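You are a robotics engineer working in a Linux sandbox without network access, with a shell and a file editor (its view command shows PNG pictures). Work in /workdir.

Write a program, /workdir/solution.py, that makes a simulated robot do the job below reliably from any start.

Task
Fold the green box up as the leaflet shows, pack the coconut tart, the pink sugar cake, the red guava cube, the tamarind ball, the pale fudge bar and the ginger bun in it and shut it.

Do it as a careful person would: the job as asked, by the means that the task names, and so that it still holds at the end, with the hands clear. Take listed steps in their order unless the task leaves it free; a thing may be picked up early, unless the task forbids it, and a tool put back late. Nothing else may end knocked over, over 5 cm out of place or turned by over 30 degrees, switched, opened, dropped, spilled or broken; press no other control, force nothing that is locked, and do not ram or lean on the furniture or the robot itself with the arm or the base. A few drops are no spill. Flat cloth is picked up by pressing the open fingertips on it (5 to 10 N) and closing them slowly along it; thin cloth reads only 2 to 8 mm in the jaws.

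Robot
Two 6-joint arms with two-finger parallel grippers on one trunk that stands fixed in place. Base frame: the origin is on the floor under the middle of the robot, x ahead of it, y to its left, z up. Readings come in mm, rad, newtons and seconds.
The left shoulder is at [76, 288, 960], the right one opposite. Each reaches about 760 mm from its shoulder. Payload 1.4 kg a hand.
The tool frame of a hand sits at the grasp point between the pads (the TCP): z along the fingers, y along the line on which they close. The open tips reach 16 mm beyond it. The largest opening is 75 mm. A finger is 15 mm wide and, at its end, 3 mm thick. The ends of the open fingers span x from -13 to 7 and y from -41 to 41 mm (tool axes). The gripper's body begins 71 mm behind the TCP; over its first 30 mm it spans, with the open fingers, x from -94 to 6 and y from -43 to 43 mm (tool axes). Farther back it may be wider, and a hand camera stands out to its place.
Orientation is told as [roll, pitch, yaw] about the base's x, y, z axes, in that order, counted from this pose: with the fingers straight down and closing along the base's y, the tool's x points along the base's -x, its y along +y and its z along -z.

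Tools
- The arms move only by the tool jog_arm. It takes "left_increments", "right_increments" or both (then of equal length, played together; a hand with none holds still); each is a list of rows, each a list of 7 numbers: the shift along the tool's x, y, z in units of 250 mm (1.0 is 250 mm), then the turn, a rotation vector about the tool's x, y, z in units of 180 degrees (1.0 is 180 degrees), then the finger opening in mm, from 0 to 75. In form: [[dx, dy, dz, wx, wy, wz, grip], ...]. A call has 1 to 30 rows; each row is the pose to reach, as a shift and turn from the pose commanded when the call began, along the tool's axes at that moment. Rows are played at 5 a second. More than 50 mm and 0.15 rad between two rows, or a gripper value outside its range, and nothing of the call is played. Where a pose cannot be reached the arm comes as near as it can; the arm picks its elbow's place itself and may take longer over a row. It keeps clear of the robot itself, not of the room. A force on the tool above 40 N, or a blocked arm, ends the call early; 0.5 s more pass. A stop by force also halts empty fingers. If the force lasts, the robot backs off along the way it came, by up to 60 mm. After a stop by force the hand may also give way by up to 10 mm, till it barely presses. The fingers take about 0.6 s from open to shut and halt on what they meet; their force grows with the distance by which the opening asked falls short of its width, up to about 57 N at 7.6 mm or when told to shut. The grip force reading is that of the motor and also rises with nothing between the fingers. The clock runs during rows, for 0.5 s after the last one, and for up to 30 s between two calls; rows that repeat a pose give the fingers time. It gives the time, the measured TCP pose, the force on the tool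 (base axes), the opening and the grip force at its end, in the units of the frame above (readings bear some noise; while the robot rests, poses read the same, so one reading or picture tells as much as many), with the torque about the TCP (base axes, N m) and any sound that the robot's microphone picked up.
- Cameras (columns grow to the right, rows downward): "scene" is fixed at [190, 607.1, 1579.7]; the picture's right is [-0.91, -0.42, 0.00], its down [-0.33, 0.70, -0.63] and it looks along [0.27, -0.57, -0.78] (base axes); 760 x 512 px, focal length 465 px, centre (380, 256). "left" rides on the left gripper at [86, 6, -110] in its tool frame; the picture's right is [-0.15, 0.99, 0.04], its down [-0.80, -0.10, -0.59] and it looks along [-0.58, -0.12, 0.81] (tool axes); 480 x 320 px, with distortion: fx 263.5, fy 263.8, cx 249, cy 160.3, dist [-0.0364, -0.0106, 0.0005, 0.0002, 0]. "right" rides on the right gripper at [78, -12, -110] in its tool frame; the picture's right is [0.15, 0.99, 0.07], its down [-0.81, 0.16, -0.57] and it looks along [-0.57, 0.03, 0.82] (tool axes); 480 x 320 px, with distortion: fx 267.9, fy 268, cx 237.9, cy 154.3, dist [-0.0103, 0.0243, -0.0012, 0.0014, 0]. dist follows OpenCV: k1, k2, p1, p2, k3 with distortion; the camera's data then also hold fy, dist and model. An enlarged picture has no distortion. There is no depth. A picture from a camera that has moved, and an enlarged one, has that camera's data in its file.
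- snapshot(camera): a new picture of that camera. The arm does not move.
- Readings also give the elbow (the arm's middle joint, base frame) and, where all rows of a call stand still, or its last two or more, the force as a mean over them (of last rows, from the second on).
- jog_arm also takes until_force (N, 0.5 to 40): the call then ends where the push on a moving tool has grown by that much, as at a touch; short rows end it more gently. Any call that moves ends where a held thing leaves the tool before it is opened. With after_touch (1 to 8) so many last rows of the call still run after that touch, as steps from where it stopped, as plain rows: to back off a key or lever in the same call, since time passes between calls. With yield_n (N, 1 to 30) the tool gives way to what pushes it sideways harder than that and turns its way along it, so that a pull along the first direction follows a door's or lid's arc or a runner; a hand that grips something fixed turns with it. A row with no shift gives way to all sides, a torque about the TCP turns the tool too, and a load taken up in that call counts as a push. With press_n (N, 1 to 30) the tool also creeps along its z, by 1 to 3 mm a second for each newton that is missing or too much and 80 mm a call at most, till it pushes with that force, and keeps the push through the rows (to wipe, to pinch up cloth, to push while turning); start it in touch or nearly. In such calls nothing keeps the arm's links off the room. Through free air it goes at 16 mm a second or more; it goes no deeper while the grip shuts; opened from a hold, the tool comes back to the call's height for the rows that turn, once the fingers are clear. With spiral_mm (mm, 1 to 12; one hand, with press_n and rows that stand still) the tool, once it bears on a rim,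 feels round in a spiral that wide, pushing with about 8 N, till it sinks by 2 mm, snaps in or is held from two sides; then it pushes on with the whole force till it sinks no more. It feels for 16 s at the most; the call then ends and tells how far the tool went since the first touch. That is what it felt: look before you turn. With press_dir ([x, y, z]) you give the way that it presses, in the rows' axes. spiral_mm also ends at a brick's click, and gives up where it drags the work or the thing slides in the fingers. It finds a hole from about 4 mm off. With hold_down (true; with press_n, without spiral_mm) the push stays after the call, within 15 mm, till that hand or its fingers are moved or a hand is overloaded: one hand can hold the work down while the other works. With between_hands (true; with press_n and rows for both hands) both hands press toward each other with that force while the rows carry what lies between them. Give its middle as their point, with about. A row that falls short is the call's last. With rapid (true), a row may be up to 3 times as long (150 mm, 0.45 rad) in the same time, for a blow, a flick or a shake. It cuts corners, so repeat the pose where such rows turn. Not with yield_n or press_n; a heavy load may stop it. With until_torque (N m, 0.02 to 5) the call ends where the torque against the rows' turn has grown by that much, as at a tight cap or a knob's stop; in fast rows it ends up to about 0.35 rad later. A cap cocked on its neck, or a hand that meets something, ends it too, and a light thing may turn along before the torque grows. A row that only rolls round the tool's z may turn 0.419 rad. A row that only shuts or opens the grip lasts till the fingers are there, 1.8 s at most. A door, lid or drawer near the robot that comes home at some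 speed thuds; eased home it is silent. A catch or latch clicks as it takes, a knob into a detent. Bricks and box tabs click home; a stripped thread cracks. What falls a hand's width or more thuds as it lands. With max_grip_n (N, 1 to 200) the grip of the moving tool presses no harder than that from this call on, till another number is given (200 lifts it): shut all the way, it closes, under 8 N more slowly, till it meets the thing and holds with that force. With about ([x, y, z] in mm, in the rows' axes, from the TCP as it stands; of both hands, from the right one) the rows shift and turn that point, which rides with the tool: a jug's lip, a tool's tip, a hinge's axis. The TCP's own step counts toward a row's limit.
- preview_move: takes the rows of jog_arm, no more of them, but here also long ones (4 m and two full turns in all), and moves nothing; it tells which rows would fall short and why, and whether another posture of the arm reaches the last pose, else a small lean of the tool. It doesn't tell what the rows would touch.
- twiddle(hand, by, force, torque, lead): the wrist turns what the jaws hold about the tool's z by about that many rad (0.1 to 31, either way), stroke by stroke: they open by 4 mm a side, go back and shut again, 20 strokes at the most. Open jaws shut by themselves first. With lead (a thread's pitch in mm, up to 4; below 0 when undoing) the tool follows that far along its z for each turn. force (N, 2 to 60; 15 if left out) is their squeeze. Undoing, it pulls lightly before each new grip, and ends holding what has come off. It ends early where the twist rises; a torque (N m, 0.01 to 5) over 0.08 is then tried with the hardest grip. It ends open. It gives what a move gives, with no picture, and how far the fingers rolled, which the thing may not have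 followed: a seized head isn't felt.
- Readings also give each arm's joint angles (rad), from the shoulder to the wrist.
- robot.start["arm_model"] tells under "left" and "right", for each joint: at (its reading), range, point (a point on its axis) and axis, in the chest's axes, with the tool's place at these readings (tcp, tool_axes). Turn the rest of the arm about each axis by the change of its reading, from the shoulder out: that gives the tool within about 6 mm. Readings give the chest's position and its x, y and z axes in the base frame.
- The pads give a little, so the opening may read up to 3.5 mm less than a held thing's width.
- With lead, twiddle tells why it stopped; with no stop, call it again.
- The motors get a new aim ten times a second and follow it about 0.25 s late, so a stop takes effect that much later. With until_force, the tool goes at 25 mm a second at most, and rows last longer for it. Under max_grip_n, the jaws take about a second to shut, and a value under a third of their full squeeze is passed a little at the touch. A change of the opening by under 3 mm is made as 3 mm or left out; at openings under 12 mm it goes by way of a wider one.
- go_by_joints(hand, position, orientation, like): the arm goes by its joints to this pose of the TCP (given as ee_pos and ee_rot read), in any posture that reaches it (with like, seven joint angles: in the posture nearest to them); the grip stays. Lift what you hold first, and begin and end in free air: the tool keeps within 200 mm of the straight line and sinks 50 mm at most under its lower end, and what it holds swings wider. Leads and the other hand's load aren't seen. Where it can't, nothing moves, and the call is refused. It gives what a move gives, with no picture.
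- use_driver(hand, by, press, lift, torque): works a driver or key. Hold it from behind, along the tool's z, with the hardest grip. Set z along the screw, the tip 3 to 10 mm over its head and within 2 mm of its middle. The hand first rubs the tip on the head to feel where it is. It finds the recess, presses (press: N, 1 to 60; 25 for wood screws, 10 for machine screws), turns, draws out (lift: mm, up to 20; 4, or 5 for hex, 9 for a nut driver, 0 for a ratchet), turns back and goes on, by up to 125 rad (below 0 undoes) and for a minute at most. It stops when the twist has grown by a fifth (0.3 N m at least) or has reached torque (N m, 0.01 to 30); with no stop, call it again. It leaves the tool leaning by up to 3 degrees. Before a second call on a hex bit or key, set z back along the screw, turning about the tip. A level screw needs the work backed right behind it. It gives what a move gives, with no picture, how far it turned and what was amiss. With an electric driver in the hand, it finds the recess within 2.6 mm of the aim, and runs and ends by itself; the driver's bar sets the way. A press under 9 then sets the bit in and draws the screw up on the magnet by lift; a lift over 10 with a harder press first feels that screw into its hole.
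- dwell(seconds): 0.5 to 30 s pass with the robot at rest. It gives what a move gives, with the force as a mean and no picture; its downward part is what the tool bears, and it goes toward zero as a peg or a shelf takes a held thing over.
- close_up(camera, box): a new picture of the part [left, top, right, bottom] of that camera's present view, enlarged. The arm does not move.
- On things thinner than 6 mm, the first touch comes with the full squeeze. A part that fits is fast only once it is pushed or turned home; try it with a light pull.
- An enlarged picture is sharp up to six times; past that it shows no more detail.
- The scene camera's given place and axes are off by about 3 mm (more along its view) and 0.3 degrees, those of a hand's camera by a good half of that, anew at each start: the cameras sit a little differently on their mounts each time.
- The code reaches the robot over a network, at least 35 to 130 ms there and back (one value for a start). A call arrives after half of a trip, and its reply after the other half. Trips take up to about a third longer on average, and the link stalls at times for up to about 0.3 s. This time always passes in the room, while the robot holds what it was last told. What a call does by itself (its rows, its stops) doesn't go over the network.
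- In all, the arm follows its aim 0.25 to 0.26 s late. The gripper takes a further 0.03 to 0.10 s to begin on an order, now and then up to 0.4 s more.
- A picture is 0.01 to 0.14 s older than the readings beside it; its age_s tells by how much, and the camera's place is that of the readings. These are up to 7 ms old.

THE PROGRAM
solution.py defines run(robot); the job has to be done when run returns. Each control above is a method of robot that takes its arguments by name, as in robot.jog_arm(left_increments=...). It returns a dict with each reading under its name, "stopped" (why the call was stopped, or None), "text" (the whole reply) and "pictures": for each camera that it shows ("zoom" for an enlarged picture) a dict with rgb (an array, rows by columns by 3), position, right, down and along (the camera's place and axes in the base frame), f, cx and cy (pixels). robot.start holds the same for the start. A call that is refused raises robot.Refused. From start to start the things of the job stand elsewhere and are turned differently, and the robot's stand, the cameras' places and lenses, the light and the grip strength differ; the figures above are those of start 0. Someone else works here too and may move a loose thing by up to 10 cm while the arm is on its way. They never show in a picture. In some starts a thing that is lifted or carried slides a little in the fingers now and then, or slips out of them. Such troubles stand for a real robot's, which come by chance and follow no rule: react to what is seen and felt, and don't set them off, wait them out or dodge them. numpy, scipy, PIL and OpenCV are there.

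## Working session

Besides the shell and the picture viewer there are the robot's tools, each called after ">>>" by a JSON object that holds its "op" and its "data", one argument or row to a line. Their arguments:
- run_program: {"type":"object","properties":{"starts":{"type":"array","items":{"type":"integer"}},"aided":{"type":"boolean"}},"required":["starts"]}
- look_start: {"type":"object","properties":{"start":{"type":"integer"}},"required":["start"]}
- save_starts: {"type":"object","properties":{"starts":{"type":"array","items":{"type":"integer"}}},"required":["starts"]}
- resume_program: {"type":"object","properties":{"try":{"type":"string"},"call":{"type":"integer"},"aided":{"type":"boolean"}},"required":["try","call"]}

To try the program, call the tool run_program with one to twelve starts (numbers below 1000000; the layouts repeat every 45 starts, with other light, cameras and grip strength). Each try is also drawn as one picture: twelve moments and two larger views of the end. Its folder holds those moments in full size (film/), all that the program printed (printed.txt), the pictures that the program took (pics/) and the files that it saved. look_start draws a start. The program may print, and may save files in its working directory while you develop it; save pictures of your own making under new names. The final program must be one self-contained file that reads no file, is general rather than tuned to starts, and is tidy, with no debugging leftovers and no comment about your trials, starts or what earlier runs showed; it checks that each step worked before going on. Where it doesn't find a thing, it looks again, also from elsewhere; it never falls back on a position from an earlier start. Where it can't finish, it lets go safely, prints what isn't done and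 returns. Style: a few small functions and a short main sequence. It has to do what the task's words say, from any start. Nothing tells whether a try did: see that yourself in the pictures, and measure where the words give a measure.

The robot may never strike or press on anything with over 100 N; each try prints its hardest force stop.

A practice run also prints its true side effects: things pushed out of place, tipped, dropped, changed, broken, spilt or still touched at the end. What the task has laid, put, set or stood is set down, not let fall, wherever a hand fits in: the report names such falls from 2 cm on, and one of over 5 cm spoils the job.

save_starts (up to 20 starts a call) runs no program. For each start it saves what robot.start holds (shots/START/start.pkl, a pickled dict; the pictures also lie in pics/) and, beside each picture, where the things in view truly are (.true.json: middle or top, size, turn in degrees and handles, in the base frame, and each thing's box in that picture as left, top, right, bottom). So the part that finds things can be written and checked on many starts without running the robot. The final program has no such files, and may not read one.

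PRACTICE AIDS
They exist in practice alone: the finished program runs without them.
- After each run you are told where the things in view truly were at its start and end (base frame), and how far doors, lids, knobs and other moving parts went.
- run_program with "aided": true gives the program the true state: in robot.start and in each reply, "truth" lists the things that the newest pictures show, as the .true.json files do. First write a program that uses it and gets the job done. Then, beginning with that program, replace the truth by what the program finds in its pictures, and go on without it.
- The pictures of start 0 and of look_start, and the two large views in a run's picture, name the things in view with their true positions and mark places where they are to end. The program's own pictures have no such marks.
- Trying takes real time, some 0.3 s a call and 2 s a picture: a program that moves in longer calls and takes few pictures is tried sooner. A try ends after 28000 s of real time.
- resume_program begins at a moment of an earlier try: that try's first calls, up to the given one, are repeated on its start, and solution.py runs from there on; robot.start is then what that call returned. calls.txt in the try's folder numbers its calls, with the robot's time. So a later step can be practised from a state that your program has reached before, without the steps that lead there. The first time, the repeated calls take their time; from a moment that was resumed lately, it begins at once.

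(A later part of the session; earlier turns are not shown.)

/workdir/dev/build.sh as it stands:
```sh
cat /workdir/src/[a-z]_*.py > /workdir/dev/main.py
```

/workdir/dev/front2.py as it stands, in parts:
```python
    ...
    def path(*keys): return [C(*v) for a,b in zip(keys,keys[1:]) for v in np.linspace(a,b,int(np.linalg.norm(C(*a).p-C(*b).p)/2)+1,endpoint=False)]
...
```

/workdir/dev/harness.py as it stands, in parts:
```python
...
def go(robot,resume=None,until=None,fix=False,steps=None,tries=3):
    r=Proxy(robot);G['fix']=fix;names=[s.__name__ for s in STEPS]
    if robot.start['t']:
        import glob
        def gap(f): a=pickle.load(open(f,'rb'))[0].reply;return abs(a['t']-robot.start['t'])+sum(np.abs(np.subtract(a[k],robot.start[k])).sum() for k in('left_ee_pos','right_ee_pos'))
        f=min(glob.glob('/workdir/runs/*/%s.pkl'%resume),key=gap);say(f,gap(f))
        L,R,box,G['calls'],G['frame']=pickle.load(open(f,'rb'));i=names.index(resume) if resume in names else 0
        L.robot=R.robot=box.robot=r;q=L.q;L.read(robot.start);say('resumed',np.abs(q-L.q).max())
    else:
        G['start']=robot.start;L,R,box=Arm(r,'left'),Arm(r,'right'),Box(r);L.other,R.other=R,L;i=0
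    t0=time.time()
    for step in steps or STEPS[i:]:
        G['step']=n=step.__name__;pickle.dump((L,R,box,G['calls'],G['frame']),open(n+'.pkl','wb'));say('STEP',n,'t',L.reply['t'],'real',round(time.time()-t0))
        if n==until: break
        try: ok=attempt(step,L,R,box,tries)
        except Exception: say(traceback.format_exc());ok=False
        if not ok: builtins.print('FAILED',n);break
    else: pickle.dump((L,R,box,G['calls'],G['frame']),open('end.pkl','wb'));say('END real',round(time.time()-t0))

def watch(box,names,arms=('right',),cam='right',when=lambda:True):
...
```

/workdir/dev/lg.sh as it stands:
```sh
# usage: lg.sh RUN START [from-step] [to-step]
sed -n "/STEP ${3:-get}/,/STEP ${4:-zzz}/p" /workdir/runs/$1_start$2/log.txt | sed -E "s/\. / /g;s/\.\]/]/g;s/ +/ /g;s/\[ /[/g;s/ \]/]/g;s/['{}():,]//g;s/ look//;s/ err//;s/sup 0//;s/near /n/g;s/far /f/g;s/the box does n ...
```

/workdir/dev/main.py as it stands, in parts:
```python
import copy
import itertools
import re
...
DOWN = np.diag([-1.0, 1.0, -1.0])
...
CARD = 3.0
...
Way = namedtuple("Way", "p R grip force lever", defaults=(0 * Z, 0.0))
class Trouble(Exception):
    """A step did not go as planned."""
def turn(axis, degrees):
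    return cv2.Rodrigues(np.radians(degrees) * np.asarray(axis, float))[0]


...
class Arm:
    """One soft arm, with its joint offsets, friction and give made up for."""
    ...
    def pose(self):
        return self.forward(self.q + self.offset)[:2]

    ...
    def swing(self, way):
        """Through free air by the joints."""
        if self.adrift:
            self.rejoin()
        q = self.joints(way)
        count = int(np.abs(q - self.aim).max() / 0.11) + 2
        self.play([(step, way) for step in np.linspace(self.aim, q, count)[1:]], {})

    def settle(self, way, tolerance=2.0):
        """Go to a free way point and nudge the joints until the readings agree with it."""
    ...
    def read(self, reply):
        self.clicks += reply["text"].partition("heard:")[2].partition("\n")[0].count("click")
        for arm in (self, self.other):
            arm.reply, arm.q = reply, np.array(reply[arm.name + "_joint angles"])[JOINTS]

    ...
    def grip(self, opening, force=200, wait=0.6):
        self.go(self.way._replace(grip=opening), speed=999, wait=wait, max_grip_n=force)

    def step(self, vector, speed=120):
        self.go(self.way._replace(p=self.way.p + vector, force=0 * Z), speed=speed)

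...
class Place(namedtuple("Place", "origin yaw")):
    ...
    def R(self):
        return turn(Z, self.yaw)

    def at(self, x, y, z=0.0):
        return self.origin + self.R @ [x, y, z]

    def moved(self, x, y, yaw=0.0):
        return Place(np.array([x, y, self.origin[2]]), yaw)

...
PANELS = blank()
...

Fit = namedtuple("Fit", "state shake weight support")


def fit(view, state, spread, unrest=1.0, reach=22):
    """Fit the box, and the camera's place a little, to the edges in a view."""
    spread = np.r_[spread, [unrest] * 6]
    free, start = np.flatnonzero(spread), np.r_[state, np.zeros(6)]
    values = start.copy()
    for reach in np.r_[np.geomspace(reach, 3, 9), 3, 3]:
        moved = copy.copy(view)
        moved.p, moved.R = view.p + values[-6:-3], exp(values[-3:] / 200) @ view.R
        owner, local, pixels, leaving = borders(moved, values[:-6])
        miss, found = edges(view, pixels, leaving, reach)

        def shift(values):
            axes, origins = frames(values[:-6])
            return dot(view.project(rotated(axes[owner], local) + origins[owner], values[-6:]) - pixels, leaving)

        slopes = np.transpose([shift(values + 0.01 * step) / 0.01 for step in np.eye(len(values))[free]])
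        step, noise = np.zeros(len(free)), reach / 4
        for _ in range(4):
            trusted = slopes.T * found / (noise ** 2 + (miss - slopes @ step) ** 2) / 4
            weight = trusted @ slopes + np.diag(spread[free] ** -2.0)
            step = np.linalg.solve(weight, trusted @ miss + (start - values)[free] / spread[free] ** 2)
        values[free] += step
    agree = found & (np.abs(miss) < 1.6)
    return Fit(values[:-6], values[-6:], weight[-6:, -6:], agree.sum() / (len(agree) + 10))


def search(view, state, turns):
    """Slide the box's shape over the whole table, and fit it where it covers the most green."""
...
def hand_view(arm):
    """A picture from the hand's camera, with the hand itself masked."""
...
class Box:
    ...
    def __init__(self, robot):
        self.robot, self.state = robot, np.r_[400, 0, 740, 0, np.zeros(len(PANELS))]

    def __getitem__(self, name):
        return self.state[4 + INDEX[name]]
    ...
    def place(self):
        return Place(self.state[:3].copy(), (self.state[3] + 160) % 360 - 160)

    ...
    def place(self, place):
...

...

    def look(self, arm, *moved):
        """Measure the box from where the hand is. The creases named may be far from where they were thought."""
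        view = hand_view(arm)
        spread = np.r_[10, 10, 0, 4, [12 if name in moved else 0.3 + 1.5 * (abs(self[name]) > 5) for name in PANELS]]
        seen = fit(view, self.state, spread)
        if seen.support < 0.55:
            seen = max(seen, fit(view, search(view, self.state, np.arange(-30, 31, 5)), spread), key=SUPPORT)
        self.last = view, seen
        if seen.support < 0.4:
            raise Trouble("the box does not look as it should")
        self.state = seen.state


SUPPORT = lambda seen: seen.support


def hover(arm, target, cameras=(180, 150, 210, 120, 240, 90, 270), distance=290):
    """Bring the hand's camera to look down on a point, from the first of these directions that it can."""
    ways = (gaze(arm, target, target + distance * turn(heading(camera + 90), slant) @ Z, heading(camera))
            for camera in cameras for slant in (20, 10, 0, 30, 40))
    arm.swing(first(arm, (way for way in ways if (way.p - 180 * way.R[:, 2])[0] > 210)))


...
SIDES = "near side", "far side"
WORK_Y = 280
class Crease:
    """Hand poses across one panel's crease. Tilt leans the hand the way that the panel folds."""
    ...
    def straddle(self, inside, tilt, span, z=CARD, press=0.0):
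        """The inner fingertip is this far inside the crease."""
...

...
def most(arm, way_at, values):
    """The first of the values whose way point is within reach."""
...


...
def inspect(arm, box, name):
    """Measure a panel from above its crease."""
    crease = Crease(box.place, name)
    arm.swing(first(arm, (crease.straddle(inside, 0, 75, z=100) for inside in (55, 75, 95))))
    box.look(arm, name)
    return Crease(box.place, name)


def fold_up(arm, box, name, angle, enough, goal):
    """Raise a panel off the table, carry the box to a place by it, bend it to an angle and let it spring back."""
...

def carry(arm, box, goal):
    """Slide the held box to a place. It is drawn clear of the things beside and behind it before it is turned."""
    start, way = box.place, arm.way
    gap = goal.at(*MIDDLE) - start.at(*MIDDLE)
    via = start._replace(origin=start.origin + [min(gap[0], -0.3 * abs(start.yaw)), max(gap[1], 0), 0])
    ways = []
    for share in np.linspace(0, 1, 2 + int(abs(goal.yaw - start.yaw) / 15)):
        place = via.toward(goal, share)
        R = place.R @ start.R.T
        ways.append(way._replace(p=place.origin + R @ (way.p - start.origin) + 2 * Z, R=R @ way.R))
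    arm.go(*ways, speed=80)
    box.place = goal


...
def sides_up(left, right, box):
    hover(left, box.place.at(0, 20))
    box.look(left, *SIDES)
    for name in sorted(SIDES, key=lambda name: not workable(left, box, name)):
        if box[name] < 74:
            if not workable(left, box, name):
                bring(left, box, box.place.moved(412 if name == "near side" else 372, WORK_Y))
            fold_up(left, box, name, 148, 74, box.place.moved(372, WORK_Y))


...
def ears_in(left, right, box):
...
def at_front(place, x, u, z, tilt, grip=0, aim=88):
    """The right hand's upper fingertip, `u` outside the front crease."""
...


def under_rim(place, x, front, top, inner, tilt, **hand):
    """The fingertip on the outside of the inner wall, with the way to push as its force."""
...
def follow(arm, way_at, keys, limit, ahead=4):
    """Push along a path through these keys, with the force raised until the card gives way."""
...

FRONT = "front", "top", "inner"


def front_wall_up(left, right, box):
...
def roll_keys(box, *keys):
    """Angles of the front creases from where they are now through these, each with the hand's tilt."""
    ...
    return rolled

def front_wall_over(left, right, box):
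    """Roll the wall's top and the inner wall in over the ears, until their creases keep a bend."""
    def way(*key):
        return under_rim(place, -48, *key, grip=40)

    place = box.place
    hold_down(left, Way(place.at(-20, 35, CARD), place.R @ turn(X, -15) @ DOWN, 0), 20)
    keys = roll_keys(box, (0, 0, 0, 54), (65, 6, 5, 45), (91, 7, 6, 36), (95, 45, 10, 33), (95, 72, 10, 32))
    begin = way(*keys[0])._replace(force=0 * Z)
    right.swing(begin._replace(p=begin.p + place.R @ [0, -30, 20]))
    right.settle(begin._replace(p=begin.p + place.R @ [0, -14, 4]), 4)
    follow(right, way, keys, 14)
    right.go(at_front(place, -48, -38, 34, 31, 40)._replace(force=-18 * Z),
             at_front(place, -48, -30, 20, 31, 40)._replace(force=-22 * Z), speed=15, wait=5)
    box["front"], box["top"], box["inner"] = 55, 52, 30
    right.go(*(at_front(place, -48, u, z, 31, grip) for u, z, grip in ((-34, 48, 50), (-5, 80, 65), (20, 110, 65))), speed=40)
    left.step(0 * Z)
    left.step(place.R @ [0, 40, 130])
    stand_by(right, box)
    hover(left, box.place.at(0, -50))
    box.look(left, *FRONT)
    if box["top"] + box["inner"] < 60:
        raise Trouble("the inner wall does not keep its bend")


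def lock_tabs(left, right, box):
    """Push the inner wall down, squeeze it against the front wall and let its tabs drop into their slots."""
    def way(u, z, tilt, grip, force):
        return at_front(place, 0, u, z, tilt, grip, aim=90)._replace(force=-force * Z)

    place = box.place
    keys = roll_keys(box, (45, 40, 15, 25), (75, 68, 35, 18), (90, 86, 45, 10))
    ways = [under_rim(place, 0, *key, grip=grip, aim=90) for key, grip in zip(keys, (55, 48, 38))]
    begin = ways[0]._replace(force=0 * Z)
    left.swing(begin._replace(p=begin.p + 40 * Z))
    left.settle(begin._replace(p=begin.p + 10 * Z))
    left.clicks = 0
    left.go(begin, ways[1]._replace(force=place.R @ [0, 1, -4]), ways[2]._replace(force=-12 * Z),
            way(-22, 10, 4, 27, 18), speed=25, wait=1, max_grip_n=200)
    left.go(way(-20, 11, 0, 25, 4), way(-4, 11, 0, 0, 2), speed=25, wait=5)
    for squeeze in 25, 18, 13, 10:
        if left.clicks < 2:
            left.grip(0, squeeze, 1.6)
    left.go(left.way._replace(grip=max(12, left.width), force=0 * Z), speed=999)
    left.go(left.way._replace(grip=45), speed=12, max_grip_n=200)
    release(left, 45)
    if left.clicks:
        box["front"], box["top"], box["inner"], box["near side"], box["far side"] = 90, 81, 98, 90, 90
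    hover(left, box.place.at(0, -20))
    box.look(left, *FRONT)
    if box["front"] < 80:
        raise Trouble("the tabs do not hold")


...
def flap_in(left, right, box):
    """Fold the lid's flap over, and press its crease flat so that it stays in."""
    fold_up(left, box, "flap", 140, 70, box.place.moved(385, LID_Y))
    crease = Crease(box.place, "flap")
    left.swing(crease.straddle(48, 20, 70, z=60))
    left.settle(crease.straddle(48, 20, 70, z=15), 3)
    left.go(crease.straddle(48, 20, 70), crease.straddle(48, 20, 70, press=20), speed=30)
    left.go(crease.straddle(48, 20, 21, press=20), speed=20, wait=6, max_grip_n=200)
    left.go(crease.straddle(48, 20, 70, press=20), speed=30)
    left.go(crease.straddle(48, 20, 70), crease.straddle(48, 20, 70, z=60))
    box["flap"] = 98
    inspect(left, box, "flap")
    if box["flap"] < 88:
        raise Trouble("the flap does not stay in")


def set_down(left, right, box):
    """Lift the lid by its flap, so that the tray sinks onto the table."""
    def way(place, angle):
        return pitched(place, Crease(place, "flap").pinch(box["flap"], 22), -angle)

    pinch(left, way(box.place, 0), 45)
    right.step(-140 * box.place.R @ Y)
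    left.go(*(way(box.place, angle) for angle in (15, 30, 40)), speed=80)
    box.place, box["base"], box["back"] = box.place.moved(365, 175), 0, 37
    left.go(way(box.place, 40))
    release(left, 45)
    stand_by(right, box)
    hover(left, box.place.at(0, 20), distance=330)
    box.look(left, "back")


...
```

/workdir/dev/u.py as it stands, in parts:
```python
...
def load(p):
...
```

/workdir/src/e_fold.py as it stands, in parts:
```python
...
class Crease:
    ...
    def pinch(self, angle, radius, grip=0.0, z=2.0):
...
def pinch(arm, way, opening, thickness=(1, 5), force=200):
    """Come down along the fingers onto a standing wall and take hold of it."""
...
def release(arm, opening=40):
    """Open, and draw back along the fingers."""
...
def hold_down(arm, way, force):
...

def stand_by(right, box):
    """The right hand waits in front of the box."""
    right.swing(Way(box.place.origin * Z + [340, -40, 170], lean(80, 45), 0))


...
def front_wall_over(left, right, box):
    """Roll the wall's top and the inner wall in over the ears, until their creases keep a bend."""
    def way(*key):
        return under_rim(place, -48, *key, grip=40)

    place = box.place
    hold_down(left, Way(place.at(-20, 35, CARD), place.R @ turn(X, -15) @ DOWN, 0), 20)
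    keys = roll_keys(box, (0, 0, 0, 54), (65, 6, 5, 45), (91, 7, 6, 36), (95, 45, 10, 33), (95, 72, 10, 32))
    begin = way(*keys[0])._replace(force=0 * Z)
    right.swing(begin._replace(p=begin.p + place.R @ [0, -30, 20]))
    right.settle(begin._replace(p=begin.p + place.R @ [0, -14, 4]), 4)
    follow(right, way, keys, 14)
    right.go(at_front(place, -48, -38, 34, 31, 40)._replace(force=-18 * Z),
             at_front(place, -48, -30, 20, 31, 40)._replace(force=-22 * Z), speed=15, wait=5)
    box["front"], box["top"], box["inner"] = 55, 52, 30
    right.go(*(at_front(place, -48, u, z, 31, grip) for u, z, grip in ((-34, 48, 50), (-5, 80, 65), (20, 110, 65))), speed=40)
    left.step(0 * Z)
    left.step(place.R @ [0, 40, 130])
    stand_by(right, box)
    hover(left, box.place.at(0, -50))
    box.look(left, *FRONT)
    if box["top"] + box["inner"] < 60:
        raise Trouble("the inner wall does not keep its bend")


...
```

```bash
cd /workdir && python3 - <<'E'
s=open('src/d_box.py').read()
a=s.index('    def look(self');b=s.index('def hover(')
s=s[:a]+'''    def look(self, arm, *moved):
        """Measure the box from where the hand is. The creases named may have moved less than intended."""
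        view, loose = hand_view(arm), np.r_[[False] * 4, [name in moved for name in PANELS]]
        spread = np.where(loose, 12, np.r_[10, 10, 0, 4, 0.3 + 1.5 * (np.abs(self.state[4:]) > 5)])
        guesses = [self.state + share * loose * (self.seen - self.state) for share in (0, 0.5, 1)]
        fits = [fit(view, guess, spread) for guess in guesses]
        if max(fits).support < 0.6:
            fits += [fit(view, search(view, guess, np.arange(-40, 41, 5)), spread) for guess in guesses[::2]]
        if max(fits).support < 0.4:
            raise Trouble("the box does not look as it should")
        self.state = next(seen.state for seen in fits if seen.support > max(fits).support - 0.02)
        self.seen = self.state.copy()


'''+s[b:]
s=s.replace("""        self.robot, self.state = robot, np.r_[400, 0, 740, 0, np.zeros(len(PANELS))]
""","""        self.robot, self.state = robot, np.r_[400, 0, 740, 0, np.zeros(len(PANELS))]
        self.seen = self.state.copy()
""")
open('src/d_box.py','w').write(s)
s=open('src/b_see.py').read()
s=s.replace('''Fit = namedtuple("Fit", "state shake weight support")
''','''class Fit(namedtuple("Fit", "state shake weight support")):
    def __gt__(self, other):
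        return self.support > other.support
''').replace("unrest=1.0","unrest=4.0")
open('src/b_see.py','w').write(s)
s=open('src/e_fold.py').read()
s=s.replace('''    box.look(arm, name)
    return Crease(box.place, name)
''','''    box.look(arm, name, *(child for child, panel in PANELS.items() if panel.parent == name and box[name] > 45))
    return Crease(box.place, name)
''')
s=s.replace('''def carry(arm, box, goal):''','''def iron(arm, box, name, tilt, span, enough):
    """Pin the card with one fingertip and close the other over a standing panel, until it stays at an angle."""
    for attempt in range(3):
        way = functools.partial(Crease(box.place, name).straddle, 48)
        if box[name] < enough:
            arm.swing(way(18, 75, z=60))
            arm.settle(way(18, 75, z=14))
            arm.go(way(18, 75), way(18, 75, press=18), speed=30)
            arm.go(way(tilt, 60, press=18), way(tilt - 2 * attempt, span - attempt, press=20),
                   speed=25, wait=8, max_grip_n=200)
            arm.go(way(tilt, 60, press=18), way(18, 75, press=18), way(18, 75), speed=40)
            arm.go(way(18, 75, z=60))
            box[name] = enough + 3
            inspect(arm, box, name)
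    if box[name] < enough - 2:
        raise Trouble(f"the {name} springs back too far")


def carry(arm, box, goal):''')
s=s.replace('''            fold_up(left, box, name, 148, 74, box.place.moved(372, WORK_Y))
''','''            fold_up(left, box, name, 140, 74, box.place.moved(385, WORK_Y))
    for name in SIDES:
        iron(left, box, name, 32, 24.5, 89)
''')
a=s.index('    crease = Crease(box.place, "flap")\n    left.swing(crease.straddle(48');b=s.index('def set_down')
s=s[:a]+'    iron(left, box, "flap", 20, 21, 93)\n\n\n'+s[b:]
s=s.replace('''    hover(left, box.place.at(0, -50))
    box.look(left, *FRONT)''','''    hover(left, box.place.at(0, -60), ACROSS)
    box.look(left, *FRONT, *SIDES)''').replace('''    hover(left, box.place.at(0, -20))
    box.look(left, *FRONT)''','''    hover(left, box.place.at(0, -50), ACROSS)
    box.look(left, *FRONT)''').replace('FRONT = "front", "top", "inner"\n','FRONT = "front", "top", "inner"\nACROSS = 90, 105, 120\n')
open('src/e_fold.py','w').write(s)
s=open('src/a_arm.py').read()
s=s.replace("import itertools","import functools\nimport itertools")
open('src/a_arm.py','w').write(s)
s=open('dev/harness.py').read()
s=s.replace("L.robot=R.robot=box.robot=r;","box.seen=getattr(box,'seen',box.state.copy());L.robot=R.robot=box.robot=r;")
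open('dev/harness.py','w').write(s)
E
sh dev/build.sh; python3 dev/dry2.py 11 lock_tabs
cat > solution.py <<'E'
import sys
sys.path.insert(0,'/workdir/dev')
import harness,main
from main import *
def slow(L,R,box):
    on=[0]
    harness.watch(box,('front','top','inner','base','near side','far side'),('left','right'),None,lambda:on[0])
    _go=Arm.go
    def go(s,*ways,wait=0,**k):
        on[0]=sys._getframe(1).f_code.co_name in('front_wall_over','lock_tabs','grip')
        for i,w in enumerate(ways): _go(s,w,wait=wait*(i==len(ways)-1),**k)
        on[0]=0
    Arm.go=go
def run(robot): harness.go(robot,'ears_in',steps=[sides_up,ears_in,front_wall_up,slow,front_wall_over,lock_tabs],fix=True,tries=1)
E
```

```text
get_bearings 44 {}
sides_up 105 {}
ears_in 46 {'z': (29, 'ears_in:860>hold_down:831'), 'hands': (33, 'ears_in:863>ear_in:848')}
front_wall_up 21 {}
front_wall_over 28 {}
lock_tabs 9 {}
```

>>> {"op": "resume_program", "data": {
  "try": "102_start11",
  "call": 237,
  "aided": true
}}

```text
start 11: the program ran to its end; ended at 594 s after 33 calls; force stops 1, the hardest at 40 N; side effects: none; picture: runs/105_start11/film.png
truly, at the start (base frame, mm): green box middle [483.0, -34.0, 736.0], turned -19.0 degrees; coconut tart middle [554.0, -305.0, 749.0], turned -26.0 degrees; green box inside top [483.0, -32.0, 737.0], turned -19.0 degrees; pink sugar cake middle [610.0, -450.0, 751.0], turned 139.0 degrees; red guava cube middle [544.0, -375.0, 751.0], turned -14.0 degrees; tamarind ball middle [463.0, -406.0, 752.0], turned -29.0 degrees; pale fudge bar middle [465.0, -318.0, 750.0], turned -95.0 degrees; ginger bun middle [520.0, -487.0, 749.0], turned 160.0 degrees; green box left side middle [361.0, 8.0, 736.0], turned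 to 0.0 degrees (shut 90.0, open 0.0); green box left front ear middle [327.0, -92.0, 736.0], turned to 0.0 degrees (shut 90.0, open 0.0); green box left back ear middle [395.0, 105.0, 736.0], turned to 0.0 degrees (shut 90.0, open 0.0); green box front wall middle [449.0, -131.0, 736.0], turned to -0.0 degrees (shut 90.0, open 0.0); green box wall top middle [441.0, -155.0, 736.0], turned to -0.0 degrees (shut 90.0, open 0.0); green box inner wall middle [433.0, -178.0, 736.0], turned to 0.0 degrees (shut 90.0, open 0.0); green box back wall middle [516.0, 64.0, 736.0], turned to -0.0 degrees (shut 90.0, open 0.0); green box left lid wing middle [437.0, 198.0, 736.0], turned to 0.0 degrees (shut 90.0, open 0.0)
truly, at the end (base frame, mm): green box middle [396.0, 274.0, 736.0], turned 0.0 degrees; coconut tart middle [554.0, -305.0, 749.0], turned -26.0 degrees; green box inside top [396.0, 276.0, 737.0], turned 0.0 degrees; pink sugar cake middle [610.0, -450.0, 751.0], turned 139.0 degrees; red guava cube middle [544.0, -375.0, 751.0], turned -14.0 degrees; tamarind ball middle [463.0, -406.0, 752.0], turned -29.0 degrees; pale fudge bar middle [465.0, -318.0, 750.0], turned -95.0 degrees; ginger bun middle [520.0, -487.0, 749.0], turned 160.0 degrees; green box left side middle [286.0, 274.0, 757.0], turned to 82.3 degrees (shut 90.0, open 0.0); green box left back ear middle [286.0, 377.0, 757.0], turned to -1.0 degrees (shut 90.0, open 0.0); green box left front ear middle [285.0, 169.0, 757.0], turned to -0.9 degrees (shut 90.0, open 0.0); green box front wall middle [395.0, 171.0, 736.0], turned to 0.0 degrees (shut 90.0, open 0.0); green box wall top middle [395.0, 146.0, 736.0], turned to -0.0 degrees (shut 90.0, open 0.0); green box right side middle [505.0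, 273.0, 757.0], turned to 82.4 degrees (shut 90.0, open 0.0); green box inner wall middle [395.0, 121.0, 736.0], turned to -0.0 degrees (shut 90.0, open 0.0); green box right front ear middle [505.0, 168.0, 757.0], turned to -1.1 degrees (shut 90.0, open 0.0)
truly, parts that move: green box left side turns from 90 (shut) to 0 (open) degrees: 0 at the start, 0 to 138.4 on the way, 82.3 at the end; green box left front ear turns from 90 (shut) to 0 (open) degrees: 0 at the start, -5.8 to 0 on the way, -0.9 at the end; green box left back ear turns from 90 (shut) to 0 (open) degrees: 0 at the start, -6 to 0 on the way, -1 at the end; green box front wall turns from 90 (shut) to 0 (open) degrees: -0 at the start, -0 to 0.7 on the way, 0 at the end; green box wall top turns from 90 (shut) to 0 (open) degrees: -0 at the start, -0 to -0 on the way, -0 at the end; green box inner wall turns from 90 (shut) to 0 (open) degrees: 0 at the start, 0 to 0 on the way, -0 at the end; green box back wall turns from 90 (shut) to 0 (open) degrees: -0 at the start, -0.9 to 1.2 on the way, -0 at the end; green box left lid wing turns from 90 (shut) to 0 (open) degrees: 0 at the start, 0 to 0.1 on the way, 0.1 at the end
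FAILED sides_up
```

```bash
cd /workdir && sh dev/lg.sh 105 11 sides
```

```text
237 STEP sides_up t 525.6 real 0|239 [377 280 1] [-0.2 -0.4 1.5] .80 nside 78 82 fside 83 83 |248 [375 280 -1] [-2.2 -0.9 0.2] .82 nside 82 82 nfront ear -2 -1 nback ear -1 -1 |258 [374 282 -1] [-2.8 0 0.1] .81 nside 83 82 nfront ear -1 -1 nback ear -1 -1 |262 !! sides_up stopped in row 10 left hand the force on the tool passed its limit at 40 N the readings are from after the stop; the commanded pose is now the measured one|
```

```bash
cd /workdir && python3 - <<'E'
s=open('src/e_fold.py').read()
s=s.replace('''            fold_up(left, box, name, 140, 74, box.place.moved(385, WORK_Y))
    for name in SIDES:
        iron(left, box, name, 32, 24.5, 89)
''','''            fold_up(left, box, name, 146, 74, box.place.moved(378, WORK_Y))
''')
a=s.index('def iron(');b=s.index('def carry(')
s=s[:a]+s[b:]
s=s.replace('    iron(left, box, "flap", 20, 21, 93)\n','''    way = functools.partial(Crease(box.place, "flap").straddle, 48, 20)
    left.swing(way(70, z=60))
    left.settle(way(70, z=15), 3)
    left.go(way(70), way(70, press=18), speed=30)
    left.go(way(21, press=18), speed=20, wait=6, max_grip_n=200)
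    left.go(way(70, press=18), speed=30)
    left.go(way(70), way(70, z=60))
    box["flap"] = 98
    inspect(left, box, "flap")
    if box["flap"] < 88:
        raise Trouble("the flap does not stay in")
''')
s=s.replace('''    hold_down(left, Way(place.at(-20, 35, CARD), place.R @ turn(X, -15) @ DOWN, 0), 20)
''','''    wall = Crease(place, "near side", 56).pinch
    pinch(left, wall(box["near side"], 20), 40)
    left.go(wall(92, 20), wall(92, 20)._replace(force=-15 * Z), speed=30)
''').replace('''    left.step(0 * Z)
    left.step(place.R @ [0, 40, 130])
    stand_by(right, box)
''','''    stand_by(right, box)
    left.go(wall(88, 20), speed=30)
    release(left)
''').replace("place, -48,","place, -55,")
open('src/e_fold.py','w').write(s)
E
sh dev/build.sh; python3 dev/dry2.py 11 lock_tabs
sed -i "s/^def run.*/def run(robot): harness.go(robot,'front_wall_over',steps=[slow,front_wall_over,lock_tabs],fix=True,tries=1)/" solution.py
```

```text
get_bearings 44 {}
sides_up 91 {'z': (26, 'sides_up:781>fold_up:713')}
ears_in 55 {'z': (29, 'ears_in:840>hold_down:811'), 'hands': (33, 'ears_in:843>ear_in:828')}
front_wall_up 21 {}
front_wall_over 31 {'wrists': (189, 'front_wall_over:941'), 'hands': (31, 'front_wall_over:940>follow:882')}
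lock_tabs 9 {}
```

>>> {"op": "resume_program", "data": {
  "try": "102_start11",
  "call": 333,
  "aided": true
}}

```text
start 11: the program ran to its end; ended at 833 s after 92 calls; force stops 0; side effects: none; picture: runs/106_start11/film.png
truly, at the start (base frame, mm): green box middle [483.0, -34.0, 736.0], turned -19.0 degrees; coconut tart middle [554.0, -305.0, 749.0], turned -26.0 degrees; green box inside top [483.0, -32.0, 737.0], turned -19.0 degrees; pink sugar cake middle [610.0, -450.0, 751.0], turned 139.0 degrees; red guava cube middle [544.0, -375.0, 751.0], turned -14.0 degrees; tamarind ball middle [463.0, -406.0, 752.0], turned -29.0 degrees; pale fudge bar middle [465.0, -318.0, 750.0], turned -95.0 degrees; ginger bun middle [520.0, -487.0, 749.0], turned 160.0 degrees; green box left side middle [361.0, 8.0, 736.0], turned to 0.0 degrees (shut 90.0, open 0.0); green box left front ear middle [327.0, -92.0, 736.0], turned to 0.0 degrees (shut 90.0, open 0.0); green box left back ear middle [395.0, 105.0, 736.0], turned to 0.0 degrees (shut 90.0, open 0.0); green box front wall middle [449.0, -131.0, 736.0], turned to -0.0 degrees (shut 90.0, open 0.0); green box wall top middle [441.0, -155.0, 736.0], turned to -0.0 degrees (shut 90.0, open 0.0); green box inner wall middle [433.0, -178.0, 736.0], turned to 0.0 degrees (shut 90.0, open 0.0); green box back wall middle [516.0, 64.0, 736.0], turned to -0.0 degrees (shut 90.0, open 0.0); green box left lid wing middle [437.0, 198.0, 736.0], turned to 0.0 degrees (shut 90.0, open 0.0)
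truly, at the end (base frame, mm): green box middle [400.0, 299.0, 736.0], turned 4.0 degrees; coconut tart middle [554.0, -305.0, 749.0], turned -26.0 degrees; green box inside top [400.0, 301.0, 737.0], turned 4.0 degrees; pink sugar cake middle [610.0, -450.0, 751.0], turned 139.0 degrees; red guava cube middle [544.0, -375.0, 751.0], turned -14.0 degrees; tamarind ball middle [463.0, -406.0, 752.0], turned -29.0 degrees; ginger bun middle [520.0, -487.0, 749.0], turned 160.0 degrees; green box inner wall middle [406.0, 211.0, 785.0], turned to 65.2 degrees (shut 90.0, open 0.0); green box wall top middle [407.0, 191.0, 773.0], turned to 40.1 degrees (shut 90.0, open 0.0); green box left front ear middle [323.0, 214.0, 761.0], turned to 87.5 degrees (shut 90.0, open 0.0); green box front wall middle [406.0, 204.0, 753.0], turned to 51.8 degrees (shut 90.0, open 0.0); green box right front ear middle [487.0, 226.0, 760.0], turned to 87.6 degrees (shut 90.0, open 0.0); green box left side middle [291.0, 292.0, 757.0], turned to 82.5 degrees (shut 90.0, open 0.0); green box right side middle [509.0, 306.0, 757.0], turned to 83.1 degrees (shut 90.0, open 0.0); green box right back ear middle [479.0, 383.0, 760.0], turned to 89.0 degrees (shut 90.0, open 0.0); green box back wall middle [393.0, 402.0, 736.0], turned to -0.0 degrees (shut 90.0, open 0.0)
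truly, parts that move: green box left side turns from 90 (shut) to 0 (open) degrees: 0 at the start, 0 to 92.2 on the way, 82.5 at the end; green box left front ear turns from 90 (shut) to 0 (open) degrees: 0 at the start, 0 to 97.4 on the way, 87.5 at the end; green box left back ear turns from 90 (shut) to 0 (open) degrees: 0 at the start, 0 to 87.7 on the way, 87.3 at the end; green box front wall turns from 90 (shut) to 0 (open) degrees: -0 at the start, -0 to 90.7 on the way, 51.8 at the end; green box wall top turns from 90 (shut) to 0 (open) degrees: -0 at the start, -0 to 69.9 on the way, 40.1 at the end; green box inner wall turns from 90 (shut) to 0 (open) degrees: 0 at the start, 0 to 110.3 on the way, 65.2 at the end; green box back wall turns from 90 (shut) to 0 (open) degrees: -0 at the start, -0 to 0.4 on the way, -0 at the end; green box left lid wing turns from 90 (shut) to 0 (open) degrees: 0 at the start, 0 to 0.1 on the way, 0.1 at the end
FAILED lock_tabs
```

```bash
cd /workdir && sh dev/lg.sh 106 11 front
```

```text
333 STEP front_wall_over t 726.3 real 0|338 tip -107 57 26 f 0 0 0 w 2.3 a 31 1 nan 1 76 nan d 8 6|338 pinch w 2.3 e [4 1 4] f [0 0 0]|340 tip -101 54 22 f 0 0 0 w 2.3 a 31 1 nan 0 90 nan d 9 4|342 tip -105 54 20 f 0 0 -15 w 2.3 a 31 1 nan 2 92 nan d 6 3|364 follow w 40.3 e [-0 -0 -2] f [0 2 -6]|366 tip -58 -66 5 f 0 0 -18 w 39.9 a 89 69 73 1 92 nan d 6 4|369 tip -58 -72 -2 f 0 0 -22 w 39.5 a 87 70 73 1 92 nan d 5 4|371 tip -52 -63 38 f 0 0 0 w 49.8 a 76 52 53 2 92 nan d 5 4|373 tip -57 -103 60 f 0 0 0 w 65.7 a 48 38 40 2 92 nan d 5 4|375 tip -57 -128 89 f 0 0 0 w 65.7 a 48 38 40 2 92 nan d 5 4|378 tip -105 56 23 f 0 0 0 w 2.3 a 48 nan 40 0 87 nan d 6 6|380 tip -110 57 22 f 0 0 0 w 40.3 a 48 nan 40 0 83 nan d 6 7|383 [389 294 4] [-3.6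 -1.4 0.1] .60 front 40 48 top 0 38 inner 0 40 nside 81 83 fside 86 83 |383 FIXED|383 STEP lock_tabs t 780.6 real 125|388 tip 1 -121 54 f 0 0 0 w 55.1 a 48 38 40 0 83 83 d 0 0|390 tip -3 -81 39 f 0 1 -4 w 49.0 a 78 54 53 0 84 83 d -1 1|392 tip -12 -66 13 f 0 0 -12 w 36.9 a 87 67 73 0 86 86 d -3 -1|394 tip -16 -70 -3 f 0 0 -18 w 27.7 a 88 68 85 0 87 87 d -4 -4|396 tip -11 -69 3 f 0 0 -4 w 26.2 a 88 68 87 1 87 87 d -2 -1|398 tip -4 -77 5 f 0 0 -2 w 8.7 a 90 70 110 1 88 88 d 7 2|400 tip -4 -77 5 f 0 0 -2 w 8.7 a 90 70 110 1 88 88 d 7 2|402 tip -4 -77 5 f 0 0 -2 w 8.7 a 90 70 110 1 88 88 d 7 2|404 tip -4 -77 5 f 0 0 -2 w 8.7 a 90 70 110 1 88 88 d 7 2|406 tip -4 -77 5 f 0 0 -2 w 8.7 a 90 70 110 1 88 88 d 7 2|408 tip -5 -77 7 f 0 0 0 w 12.2 a 90 67 108 1 88 88 d 7 -0|410 tip 2 -76 9 f 0 0 0 w 45.2 a 55 40 65 0 83 83 d 9 8|412 tip -2 -77 9 f 0 0 0 w 45.2 a 54 40 65 0 83 83 d 8 8|415 [396 306 3] [-3.5 0.6 -1.3] .68 front 45 52 top 36 40 inner 38 65 |415 FIXED|415 !! lock_tabs the tabs do not hold|419 tip -14 -34 144 f 0 0 0 w 74.9 a 52 40 65 0 82 83 d 0 0|424 tip -83 -340 172 f 0 0 0 w 44.8 a 52 40 65 0 82 83 d 0 0|
```

```bash
cd /workdir && cat > /tmp/t.py <<'E'
import sys;sys.path.insert(0,'/workdir/dev')
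import harness,pickle
from main import *
for s in(2,7,11,16):
    L,R,box,*_=pickle.load(open(f'/workdir/runs/102_start{s}/ears_in.pkl','rb'))
    print(s,L.offset*1000,L.shift)
    for yaw in(0,20):
      print('  ',yaw,[(x,[most(L,lambda a:Crease(box.place.moved(x,280,yaw),n).pinch(a,25),range(175,80,-1)) for n in SIDES]) for x in(345,372,400,430,460)])
E
python3 /tmp/t.py; grep -c . runs/106_start11/calls.txt; sed -n 395,400p runs/106_start11/calls.txt | cut -c1-100
cat > solution.py <<'E'
import sys
sys.path.insert(0,'/workdir/dev')
import harness,main
from main import *
def slow(L,R,box):
    on=[0]
    harness.watch(box,('front','top','inner','base','near side','far side'),('left','right'),None,lambda:on[0])
    _go=Arm.go
    def go(s,*ways,wait=0,**k):
        on[0]=sys._getframe(1).f_code.co_name in('front_wall_over','lock_tabs','grip')
        for i,w in enumerate(ways): _go(s,w,wait=wait*(i==len(ways)-1),**k)
        on[0]=0
    Arm.go=go
def lock_tabs(left, right, box):
    def way(u, z, tilt, grip, force):
        return at_front(place, 0, u, z, tilt, grip, aim=90)._replace(force=-force * Z)
    place = box.place
    keys = roll_keys(box, (45, 40, 15, 25), (75, 62, 35, 18), (90, 76, 50, 10))
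    ways = [under_rim(place, 0, *key, grip=grip, aim=90) for key, grip in zip(keys, (55, 48, 36))]
    begin = ways[0]._replace(force=0 * Z)
    left.swing(begin._replace(p=begin.p + 40 * Z))
    left.settle(begin._replace(p=begin.p + 10 * Z))
    left.clicks = 0
    left.go(begin, ways[1]._replace(force=place.R @ [0, 1, -3]), ways[2]._replace(force=-6 * Z),
            way(-20, 16, 4, 25, 8), way(-4, 14, 0, 0, 3), speed=25, wait=2, max_grip_n=200)
    left.grip(0,20,1)
    for t,f in (0,15),(0,25),(-6,20),(-12,20),(-18,20),(0,20),(10,20),(0,20),(-18,20),(0,5):
        if left.clicks<2: left.go(way(-4,14,t,0,f),speed=25,wait=1.5)
    left.go(way(-4,14,0,0,0))
    left.go(left.way._replace(grip=max(12, left.width), force=0 * Z), speed=999)
    left.go(left.way._replace(grip=45), speed=12, max_grip_n=200)
def run(robot): harness.go(robot,'lock_tabs',steps=[slow,lock_tabs],fix=True,tries=1)
E
```

```text
425
395 797.3 s jog_arm
396 797.4 s snapshot
397 803.7 s jog_arm
398 803.8 s snapshot
399 806.1 s jog_arm
400 806.2 s snapshot
```

>>> {"op": "resume_program", "data": {
  "try": "106_start11",
  "call": 383,
  "aided": true
}}

```text
start 11: the program ran to its end; ended at 836 s after 41 calls; force stops 0; side effects: sweet box front is still touched; picture: runs/107_start11/film.png
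truly, at the start (base frame, mm): green box middle [483.0, -34.0, 736.0], turned -19.0 degrees; coconut tart middle [554.0, -305.0, 749.0], turned -26.0 degrees; green box inside top [483.0, -32.0, 737.0], turned -19.0 degrees; pink sugar cake middle [610.0, -450.0, 751.0], turned 139.0 degrees; red guava cube middle [544.0, -375.0, 751.0], turned -14.0 degrees; tamarind ball middle [463.0, -406.0, 752.0], turned -29.0 degrees; pale fudge bar middle [465.0, -318.0, 750.0], turned -95.0 degrees; ginger bun middle [520.0, -487.0, 749.0], turned 160.0 degrees; green box left side middle [361.0, 8.0, 736.0], turned to 0.0 degrees (shut 90.0, open 0.0); green box left front ear middle [327.0, -92.0, 736.0], turned to 0.0 degrees (shut 90.0, open 0.0); green box left back ear middle [395.0, 105.0, 736.0], turned to 0.0 degrees (shut 90.0, open 0.0); green box front wall middle [449.0, -131.0, 736.0], turned to -0.0 degrees (shut 90.0, open 0.0); green box wall top middle [441.0, -155.0, 736.0], turned to -0.0 degrees (shut 90.0, open 0.0); green box inner wall middle [433.0, -178.0, 736.0], turned to 0.0 degrees (shut 90.0, open 0.0); green box back wall middle [516.0, 64.0, 736.0], turned to -0.0 degrees (shut 90.0, open 0.0); green box left lid wing middle [437.0, 198.0, 736.0], turned to 0.0 degrees (shut 90.0, open 0.0)
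truly, at the end (base frame, mm): green box middle [396.0, 297.0, 736.0], turned 4.0 degrees; coconut tart middle [554.0, -305.0, 749.0], turned -26.0 degrees; green box inside top [396.0, 299.0, 737.0], turned 4.0 degrees; pink sugar cake middle [610.0, -450.0, 751.0], turned 139.0 degrees; red guava cube middle [544.0, -375.0, 751.0], turned -14.0 degrees; tamarind ball middle [463.0, -406.0, 752.0], turned -29.0 degrees; pale fudge bar middle [465.0, -318.0, 750.0], turned -95.0 degrees; ginger bun middle [520.0, -487.0, 749.0], turned 160.0 degrees; green box front wall middle [403.0, 204.0, 754.0], turned to 55.9 degrees (shut 90.0, open 0.0); green box inner wall middle [403.0, 213.0, 784.0], turned to 64.5 degrees (shut 90.0, open 0.0); green box wall top middle [404.0, 193.0, 775.0], turned to 42.9 degrees (shut 90.0, open 0.0); green box left front ear middle [320.0, 212.0, 761.0], turned to 87.9 degrees (shut 90.0, open 0.0); green box right front ear middle [484.0, 225.0, 760.0], turned to 88.1 degrees (shut 90.0, open 0.0); green box left side middle [287.0, 289.0, 757.0], turned to 82.6 degrees (shut 90.0, open 0.0); green box right side middle [505.0, 306.0, 757.0], turned to 83.2 degrees (shut 90.0, open 0.0); green box left back ear middle [305.0, 370.0, 760.0], turned to 87.4 degrees (shut 90.0, open 0.0)
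truly, parts that move: green box left side turns from 90 (shut) to 0 (open) degrees: 0 at the start, 0 to 92.2 on the way, 82.6 at the end; green box left front ear turns from 90 (shut) to 0 (open) degrees: 0 at the start, 0 to 91 on the way, 87.9 at the end; green box left back ear turns from 90 (shut) to 0 (open) degrees: 0 at the start, 0 to 87.4 on the way, 87.4 at the end; green box front wall turns from 90 (shut) to 0 (open) degrees: -0 at the start, -0 to 90.7 on the way, 55.9 at the end; green box wall top turns from 90 (shut) to 0 (open) degrees: -0 at the start, -0 to 75.4 on the way, 42.9 at the end; green box inner wall turns from 90 (shut) to 0 (open) degrees: 0 at the start, 0 to 110.6 on the way, 64.5 at the end; green box back wall turns from 90 (shut) to 0 (open) degrees: -0 at the start, -0 to 0.4 on the way, -0 at the end; green box left lid wing turns from 90 (shut) to 0 (open) degrees: 0 at the start, 0 to 0 on the way, 0 at the end
```

```bash
cd /workdir && sh dev/lg.sh 107 11 lock
```

```text
383 STEP lock_tabs t 780.6 real 0|388 tip 1 -121 54 f 0 0 0 w 55.1 a 48 38 40 0 83 83 d 0 0|390 tip -3 -81 41 f 0 1 -3 w 49.0 a 78 52 51 0 82 83 d -2 1|392 tip -4 -67 27 f 0 0 -6 w 35.7 a 88 61 65 0 85 85 d -2 1|394 tip -7 -69 10 f 0 0 -8 w 24.7 a 88 71 85 0 87 87 d -2 0|396 tip -5 -74 8 f 0 0 -3 w 8.4 a 90 72 108 1 88 88 d -2 3|398 tip -5 -74 8 f 0 0 -3 w 8.7 a 90 72 108 1 88 88 d -2 3|400 tip -5 -73 6 f 0 0 -15 w 8.7 a 90 72 108 1 88 88 d -2 3|402 tip -9 -72 3 f 0 0 -25 w 8.7 a 90 72 108 1 88 88 d -2 3|404 tip -6 -73 5 f 0 0 -20 w 9.1 a 91 72 108 0 88 88 d -2 3|406 tip -6 -74 4 f 0 0 -20 w 12.2 a 91 74 106 0 88 88 d -2 3|408 tip -6 -75 3 f 0 0 -20 w 16.0 a 91 75 105 0 88 88 d -2 3|410 tip -8 -72 2 f 0 0 -20 w 8.7 a 90 73 107 0 88 88 d -2 6|412 tip -7 -74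 3 f 0 0 -20 w 8.7 a 90 73 107 10 88 88 d -2 3|414 tip -7 -71 2 f 0 0 -20 w 8.7 a 90 73 107 1 88 88 d -3 6|416 tip -8 -65 -0 f 0 0 -20 w 14.8 a 91 74 106 0 88 88 d -4 13|418 tip -7 -73 4 f 0 0 -5 w 8.7 a 90 70 110 0 88 88 d -2 5|420 tip -4 -74 9 f 0 0 0 w 8.7 a 90 70 111 1 88 88 d 1 4|422 tip -1 -75 14 f 0 0 0 w 12.2 a 90 66 109 2 88 88 d 3 2|424 tip 1 -77 13 f 0 0 0 w 44.8 a 56 43 64 0 83 83 d 3 8|424 END real 130|
```

```bash
cd /workdir && sed -i 's/^from main import \*$/from main import *\nfrom builtins import print/' /tmp/t.py && python3 /tmp/t.py
cat > solution.py <<'E'
import sys
sys.path.insert(0,'/workdir/dev')
import harness,main
from main import *
def front_wall_over(left, right, box):
    def way(*key):
        return under_rim(place, -55, *key, grip=40)
    place = box.place
    wall = Crease(place, "near side", 56).pinch
    pinch(left, wall(box["near side"], 20), 40)
    left.go(wall(92, 20), wall(92, 20)._replace(force=-15 * Z), speed=30)
    keys = roll_keys(box, (0, 0, 0, 54), (65, 6, 5, 45), (91, 7, 6, 36), (95, 45, 10, 33), (95, 72, 10, 32))
    begin = way(*keys[0])._replace(force=0 * Z)
    right.swing(begin._replace(p=begin.p + place.R @ [0, -30, 20]))
    right.settle(begin._replace(p=begin.p + place.R @ [0, -14, 4]), 4)
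    harness.watch(box,('front','top','inner','near side','far side','near front ear','far front ear'),('right',),'right',lambda:(place.R.T@(right.pose()[0]-place.origin))[1]>-100)
    follow(right, way, keys, 14)
    for z,f in (48,7),(44,9),(40,11),(36,13),(32,15):
        right.go(at_front(place, -55, -36, z, 31, 40)._replace(force=-f * Z), speed=15, wait=.6)
def run(robot): harness.go(robot,'front_wall_over',steps=[front_wall_over],fix=True,tries=1)
E
```

```text
2 [-2.6 -5.4 12.9 44.9 21.  48.5] [10.9 -2.  -3. ]
   0 [(345, [153, 146]), (372, [148, 149]), (400, [143, 152]), (430, [137, 155]), (460, [132, 158])]
   20 [(345, [154, 151]), (372, [149, 153]), (400, [144, 156]), (430, [139, 159]), (460, [133, 162])]
7 [-3.3 -9.6  6.8 20.8 11.9 35.1] [ 5.7  4.6 -1. ]
   0 [(345, [151, 147]), (372, [146, 150]), (400, [141, 152]), (430, [136, 156]), (460, [131, 159])]
   20 [(345, [153, 152]), (372, [148, 155]), (400, [142, 157]), (430, [137, 160]), (460, [132, 163])]
11 [  3.2 -12.2  32.7  18.8  15.5 -27.3] [12.   4.6 -2.4]
   0 [(345, [152, 146]), (372, [147, 149]), (400, [142, 152]), (430, [137, 155]), (460, [132, 158])]
   20 [(345, [154, 152]), (372, [149, 154]), (400, [143, 157]), (430, [138, 160]), (460, [133, 163])]
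16 [-12.2  -5.2  12.8 -26.  -36.3  13.3] [ 0.1  1.4 -3.4]
   0 [(345, [147, 149]), (372, [142, 151]), (400, [138, 154]), (430, [133, 158]), (460, [128, 161])]
   20 [(345, [149, 154]), (372, [144, 156]), (400, [139, 159]), (430, [134, 162]), (460, [129, 165])]
```

>>> {"op": "resume_program", "data": {
  "try": "102_start11",
  "call": 333,
  "aided": true
}}

```text
start 11: the program ran to its end; ended at 767 s after 51 calls; force stops 0; side effects: sweet box inner is still touched; sweet box left side is still touched; picture: runs/108_start11/film.png
truly, at the start (base frame, mm): green box middle [483.0, -34.0, 736.0], turned -19.0 degrees; coconut tart middle [554.0, -305.0, 749.0], turned -26.0 degrees; green box inside top [483.0, -32.0, 737.0], turned -19.0 degrees; pink sugar cake middle [610.0, -450.0, 751.0], turned 139.0 degrees; red guava cube middle [544.0, -375.0, 751.0], turned -14.0 degrees; tamarind ball middle [463.0, -406.0, 752.0], turned -29.0 degrees; pale fudge bar middle [465.0, -318.0, 750.0], turned -95.0 degrees; ginger bun middle [520.0, -487.0, 749.0], turned 160.0 degrees; green box left side middle [361.0, 8.0, 736.0], turned to 0.0 degrees (shut 90.0, open 0.0); green box left front ear middle [327.0, -92.0, 736.0], turned to 0.0 degrees (shut 90.0, open 0.0); green box left back ear middle [395.0, 105.0, 736.0], turned to 0.0 degrees (shut 90.0, open 0.0); green box front wall middle [449.0, -131.0, 736.0], turned to -0.0 degrees (shut 90.0, open 0.0); green box wall top middle [441.0, -155.0, 736.0], turned to -0.0 degrees (shut 90.0, open 0.0); green box inner wall middle [433.0, -178.0, 736.0], turned to 0.0 degrees (shut 90.0, open 0.0); green box back wall middle [516.0, 64.0, 736.0], turned to -0.0 degrees (shut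 90.0, open 0.0); green box left lid wing middle [437.0, 198.0, 736.0], turned to 0.0 degrees (shut 90.0, open 0.0)
truly, at the end (base frame, mm): green box middle [395.0, 286.0, 736.0], turned 4.0 degrees; coconut tart middle [554.0, -305.0, 749.0], turned -26.0 degrees; green box inside top [395.0, 288.0, 738.0], turned 4.0 degrees; pink sugar cake middle [610.0, -450.0, 751.0], turned 139.0 degrees; red guava cube middle [544.0, -375.0, 751.0], turned -14.0 degrees; tamarind ball middle [463.0, -406.0, 752.0], turned -29.0 degrees; pale fudge bar middle [465.0, -318.0, 750.0], turned -95.0 degrees; ginger bun middle [520.0, -487.0, 749.0], turned 160.0 degrees; green box left front ear middle [321.0, 204.0, 757.0], turned to 91.0 degrees (shut 90.0, open 0.0); green box left back ear middle [308.0, 360.0, 757.0], turned to 87.7 degrees (shut 90.0, open 0.0); green box left side middle [289.0, 280.0, 758.0], turned to 90.5 degrees (shut 90.0, open 0.0); green box front wall middle [400.0, 205.0, 758.0], turned to 90.5 degrees (shut 90.0, open 0.0); green box inner wall middle [399.0, 226.0, 763.0], turned to 38.9 degrees (shut 90.0, open 0.0); green box wall top middle [400.0, 209.0, 779.0], turned to 98.0 degrees (shut 90.0, open 0.0); green box back wall middle [389.0, 389.0, 736.0], turned to 0.0 degrees (shut 90.0, open 0.0); green box right front ear middle [479.0, 214.0, 758.0], turned to 91.7 degrees (shut 90.0, open 0.0)
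truly, parts that move: green box left side turns from 90 (shut) to 0 (open) degrees: 0 at the start, 0 to 92.1 on the way, 90.5 at the end; green box left front ear turns from 90 (shut) to 0 (open) degrees: 0 at the start, 0 to 107.7 on the way, 91 at the end; green box left back ear turns from 90 (shut) to 0 (open) degrees: 0 at the start, 0 to 87.7 on the way, 87.7 at the end; green box front wall turns from 90 (shut) to 0 (open) degrees: -0 at the start, -0 to 91.4 on the way, 90.5 at the end; green box wall top turns from 90 (shut) to 0 (open) degrees: -0 at the start, -0 to 98 on the way, 98 at the end; green box inner wall turns from 90 (shut) to 0 (open) degrees: 0 at the start, 0 to 38.9 on the way, 38.9 at the end; green box back wall turns from 90 (shut) to 0 (open) degrees: -0 at the start, -0 to 0.2 on the way, 0 at the end; green box left lid wing turns from 90 (shut) to 0 (open) degrees: 0 at the start, 0 to 0 on the way, 0 at the end
```

```bash
cd /workdir && sh dev/lg.sh 108 11 front; python3 dev/mont.py 108 3 480 right -11::2
```

```text
333 STEP front_wall_over t 726.3 real 0|337 pinch w 2.3 e [4 1 4] f [0 0 0]|352 tip -56 -100 71 f 0 2 0 w 39.9 a 83 5 4 92 nan 89 88 d 9 3|354 tip -57 -92 72 f 0 1 -0 w 39.9 a 89 5 4 92 nan 90 89 d 9 3|356 tip -56 -86 70 f 0 1 -1 w 39.9 a 91 8 6 92 nan 90 91 d 9 3|358 tip -54 -88 62 f 0 2 -1 w 39.9 a 91 9 7 92 nan 90 91 d 9 3|360 tip -54 -88 62 f 0 3 -1 w 39.9 a 91 9 7 92 nan 90 91 d 9 3|362 tip -55 -87 63 f 0 4 -1 w 39.5 a 91 9 7 92 nan 90 91 d 9 3|364 tip -56 -85 61 f 0 5 -2 w 39.5 a 91 12 8 92 nan 90 91 d 8 4|366 tip -56 -83 62 f 0 6 -2 w 39.5 a 91 14 10 92 nan 90 92 d 8 4|368 tip -55 -80 60 f 0 7 -3 w 39.5 a 91 19 11 92 nan 90 92 d 8 4|370 tip -56 -75 57 f 0 7 -4 w 39.5 a 91 31 11 92 nan 90 93 d 8 4|372 tip -56 -69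 50 f 0 7 -5 w 39.9 a 91 50 11 92 nan 90 96 d 8 4|374 tip -54 -66 41 f 0 6 -7 w 39.9 a 91 66 13 92 nan 108 100 d 8 4|374 follow w 39.9 e [2 -5 -4] f [-0 6 -7]|376 tip -53 -67 37 f 0 0 -7 w 40.3 a 91 70 14 91 nan 105 100 d 8 4|378 tip -53 -67 28 f 0 0 -9 w 40.3 a 91 88 15 90 nan 100 100 d 8 4|380 tip -53 -67 26 f 0 0 -11 w 40.3 a 91 90 16 91 nan 100 100 d 8 5|382 tip -52 -65 8 f 0 0 -13 w 40.3 a 91 98 39 91 nan 92 93 d 8 4|384 tip -53 -66 7 f 0 0 -15 w 40.3 a 90 98 39 90 nan 91 92 d 8 4|384 END real 84|
/workdir/runs/108_start11 6
```

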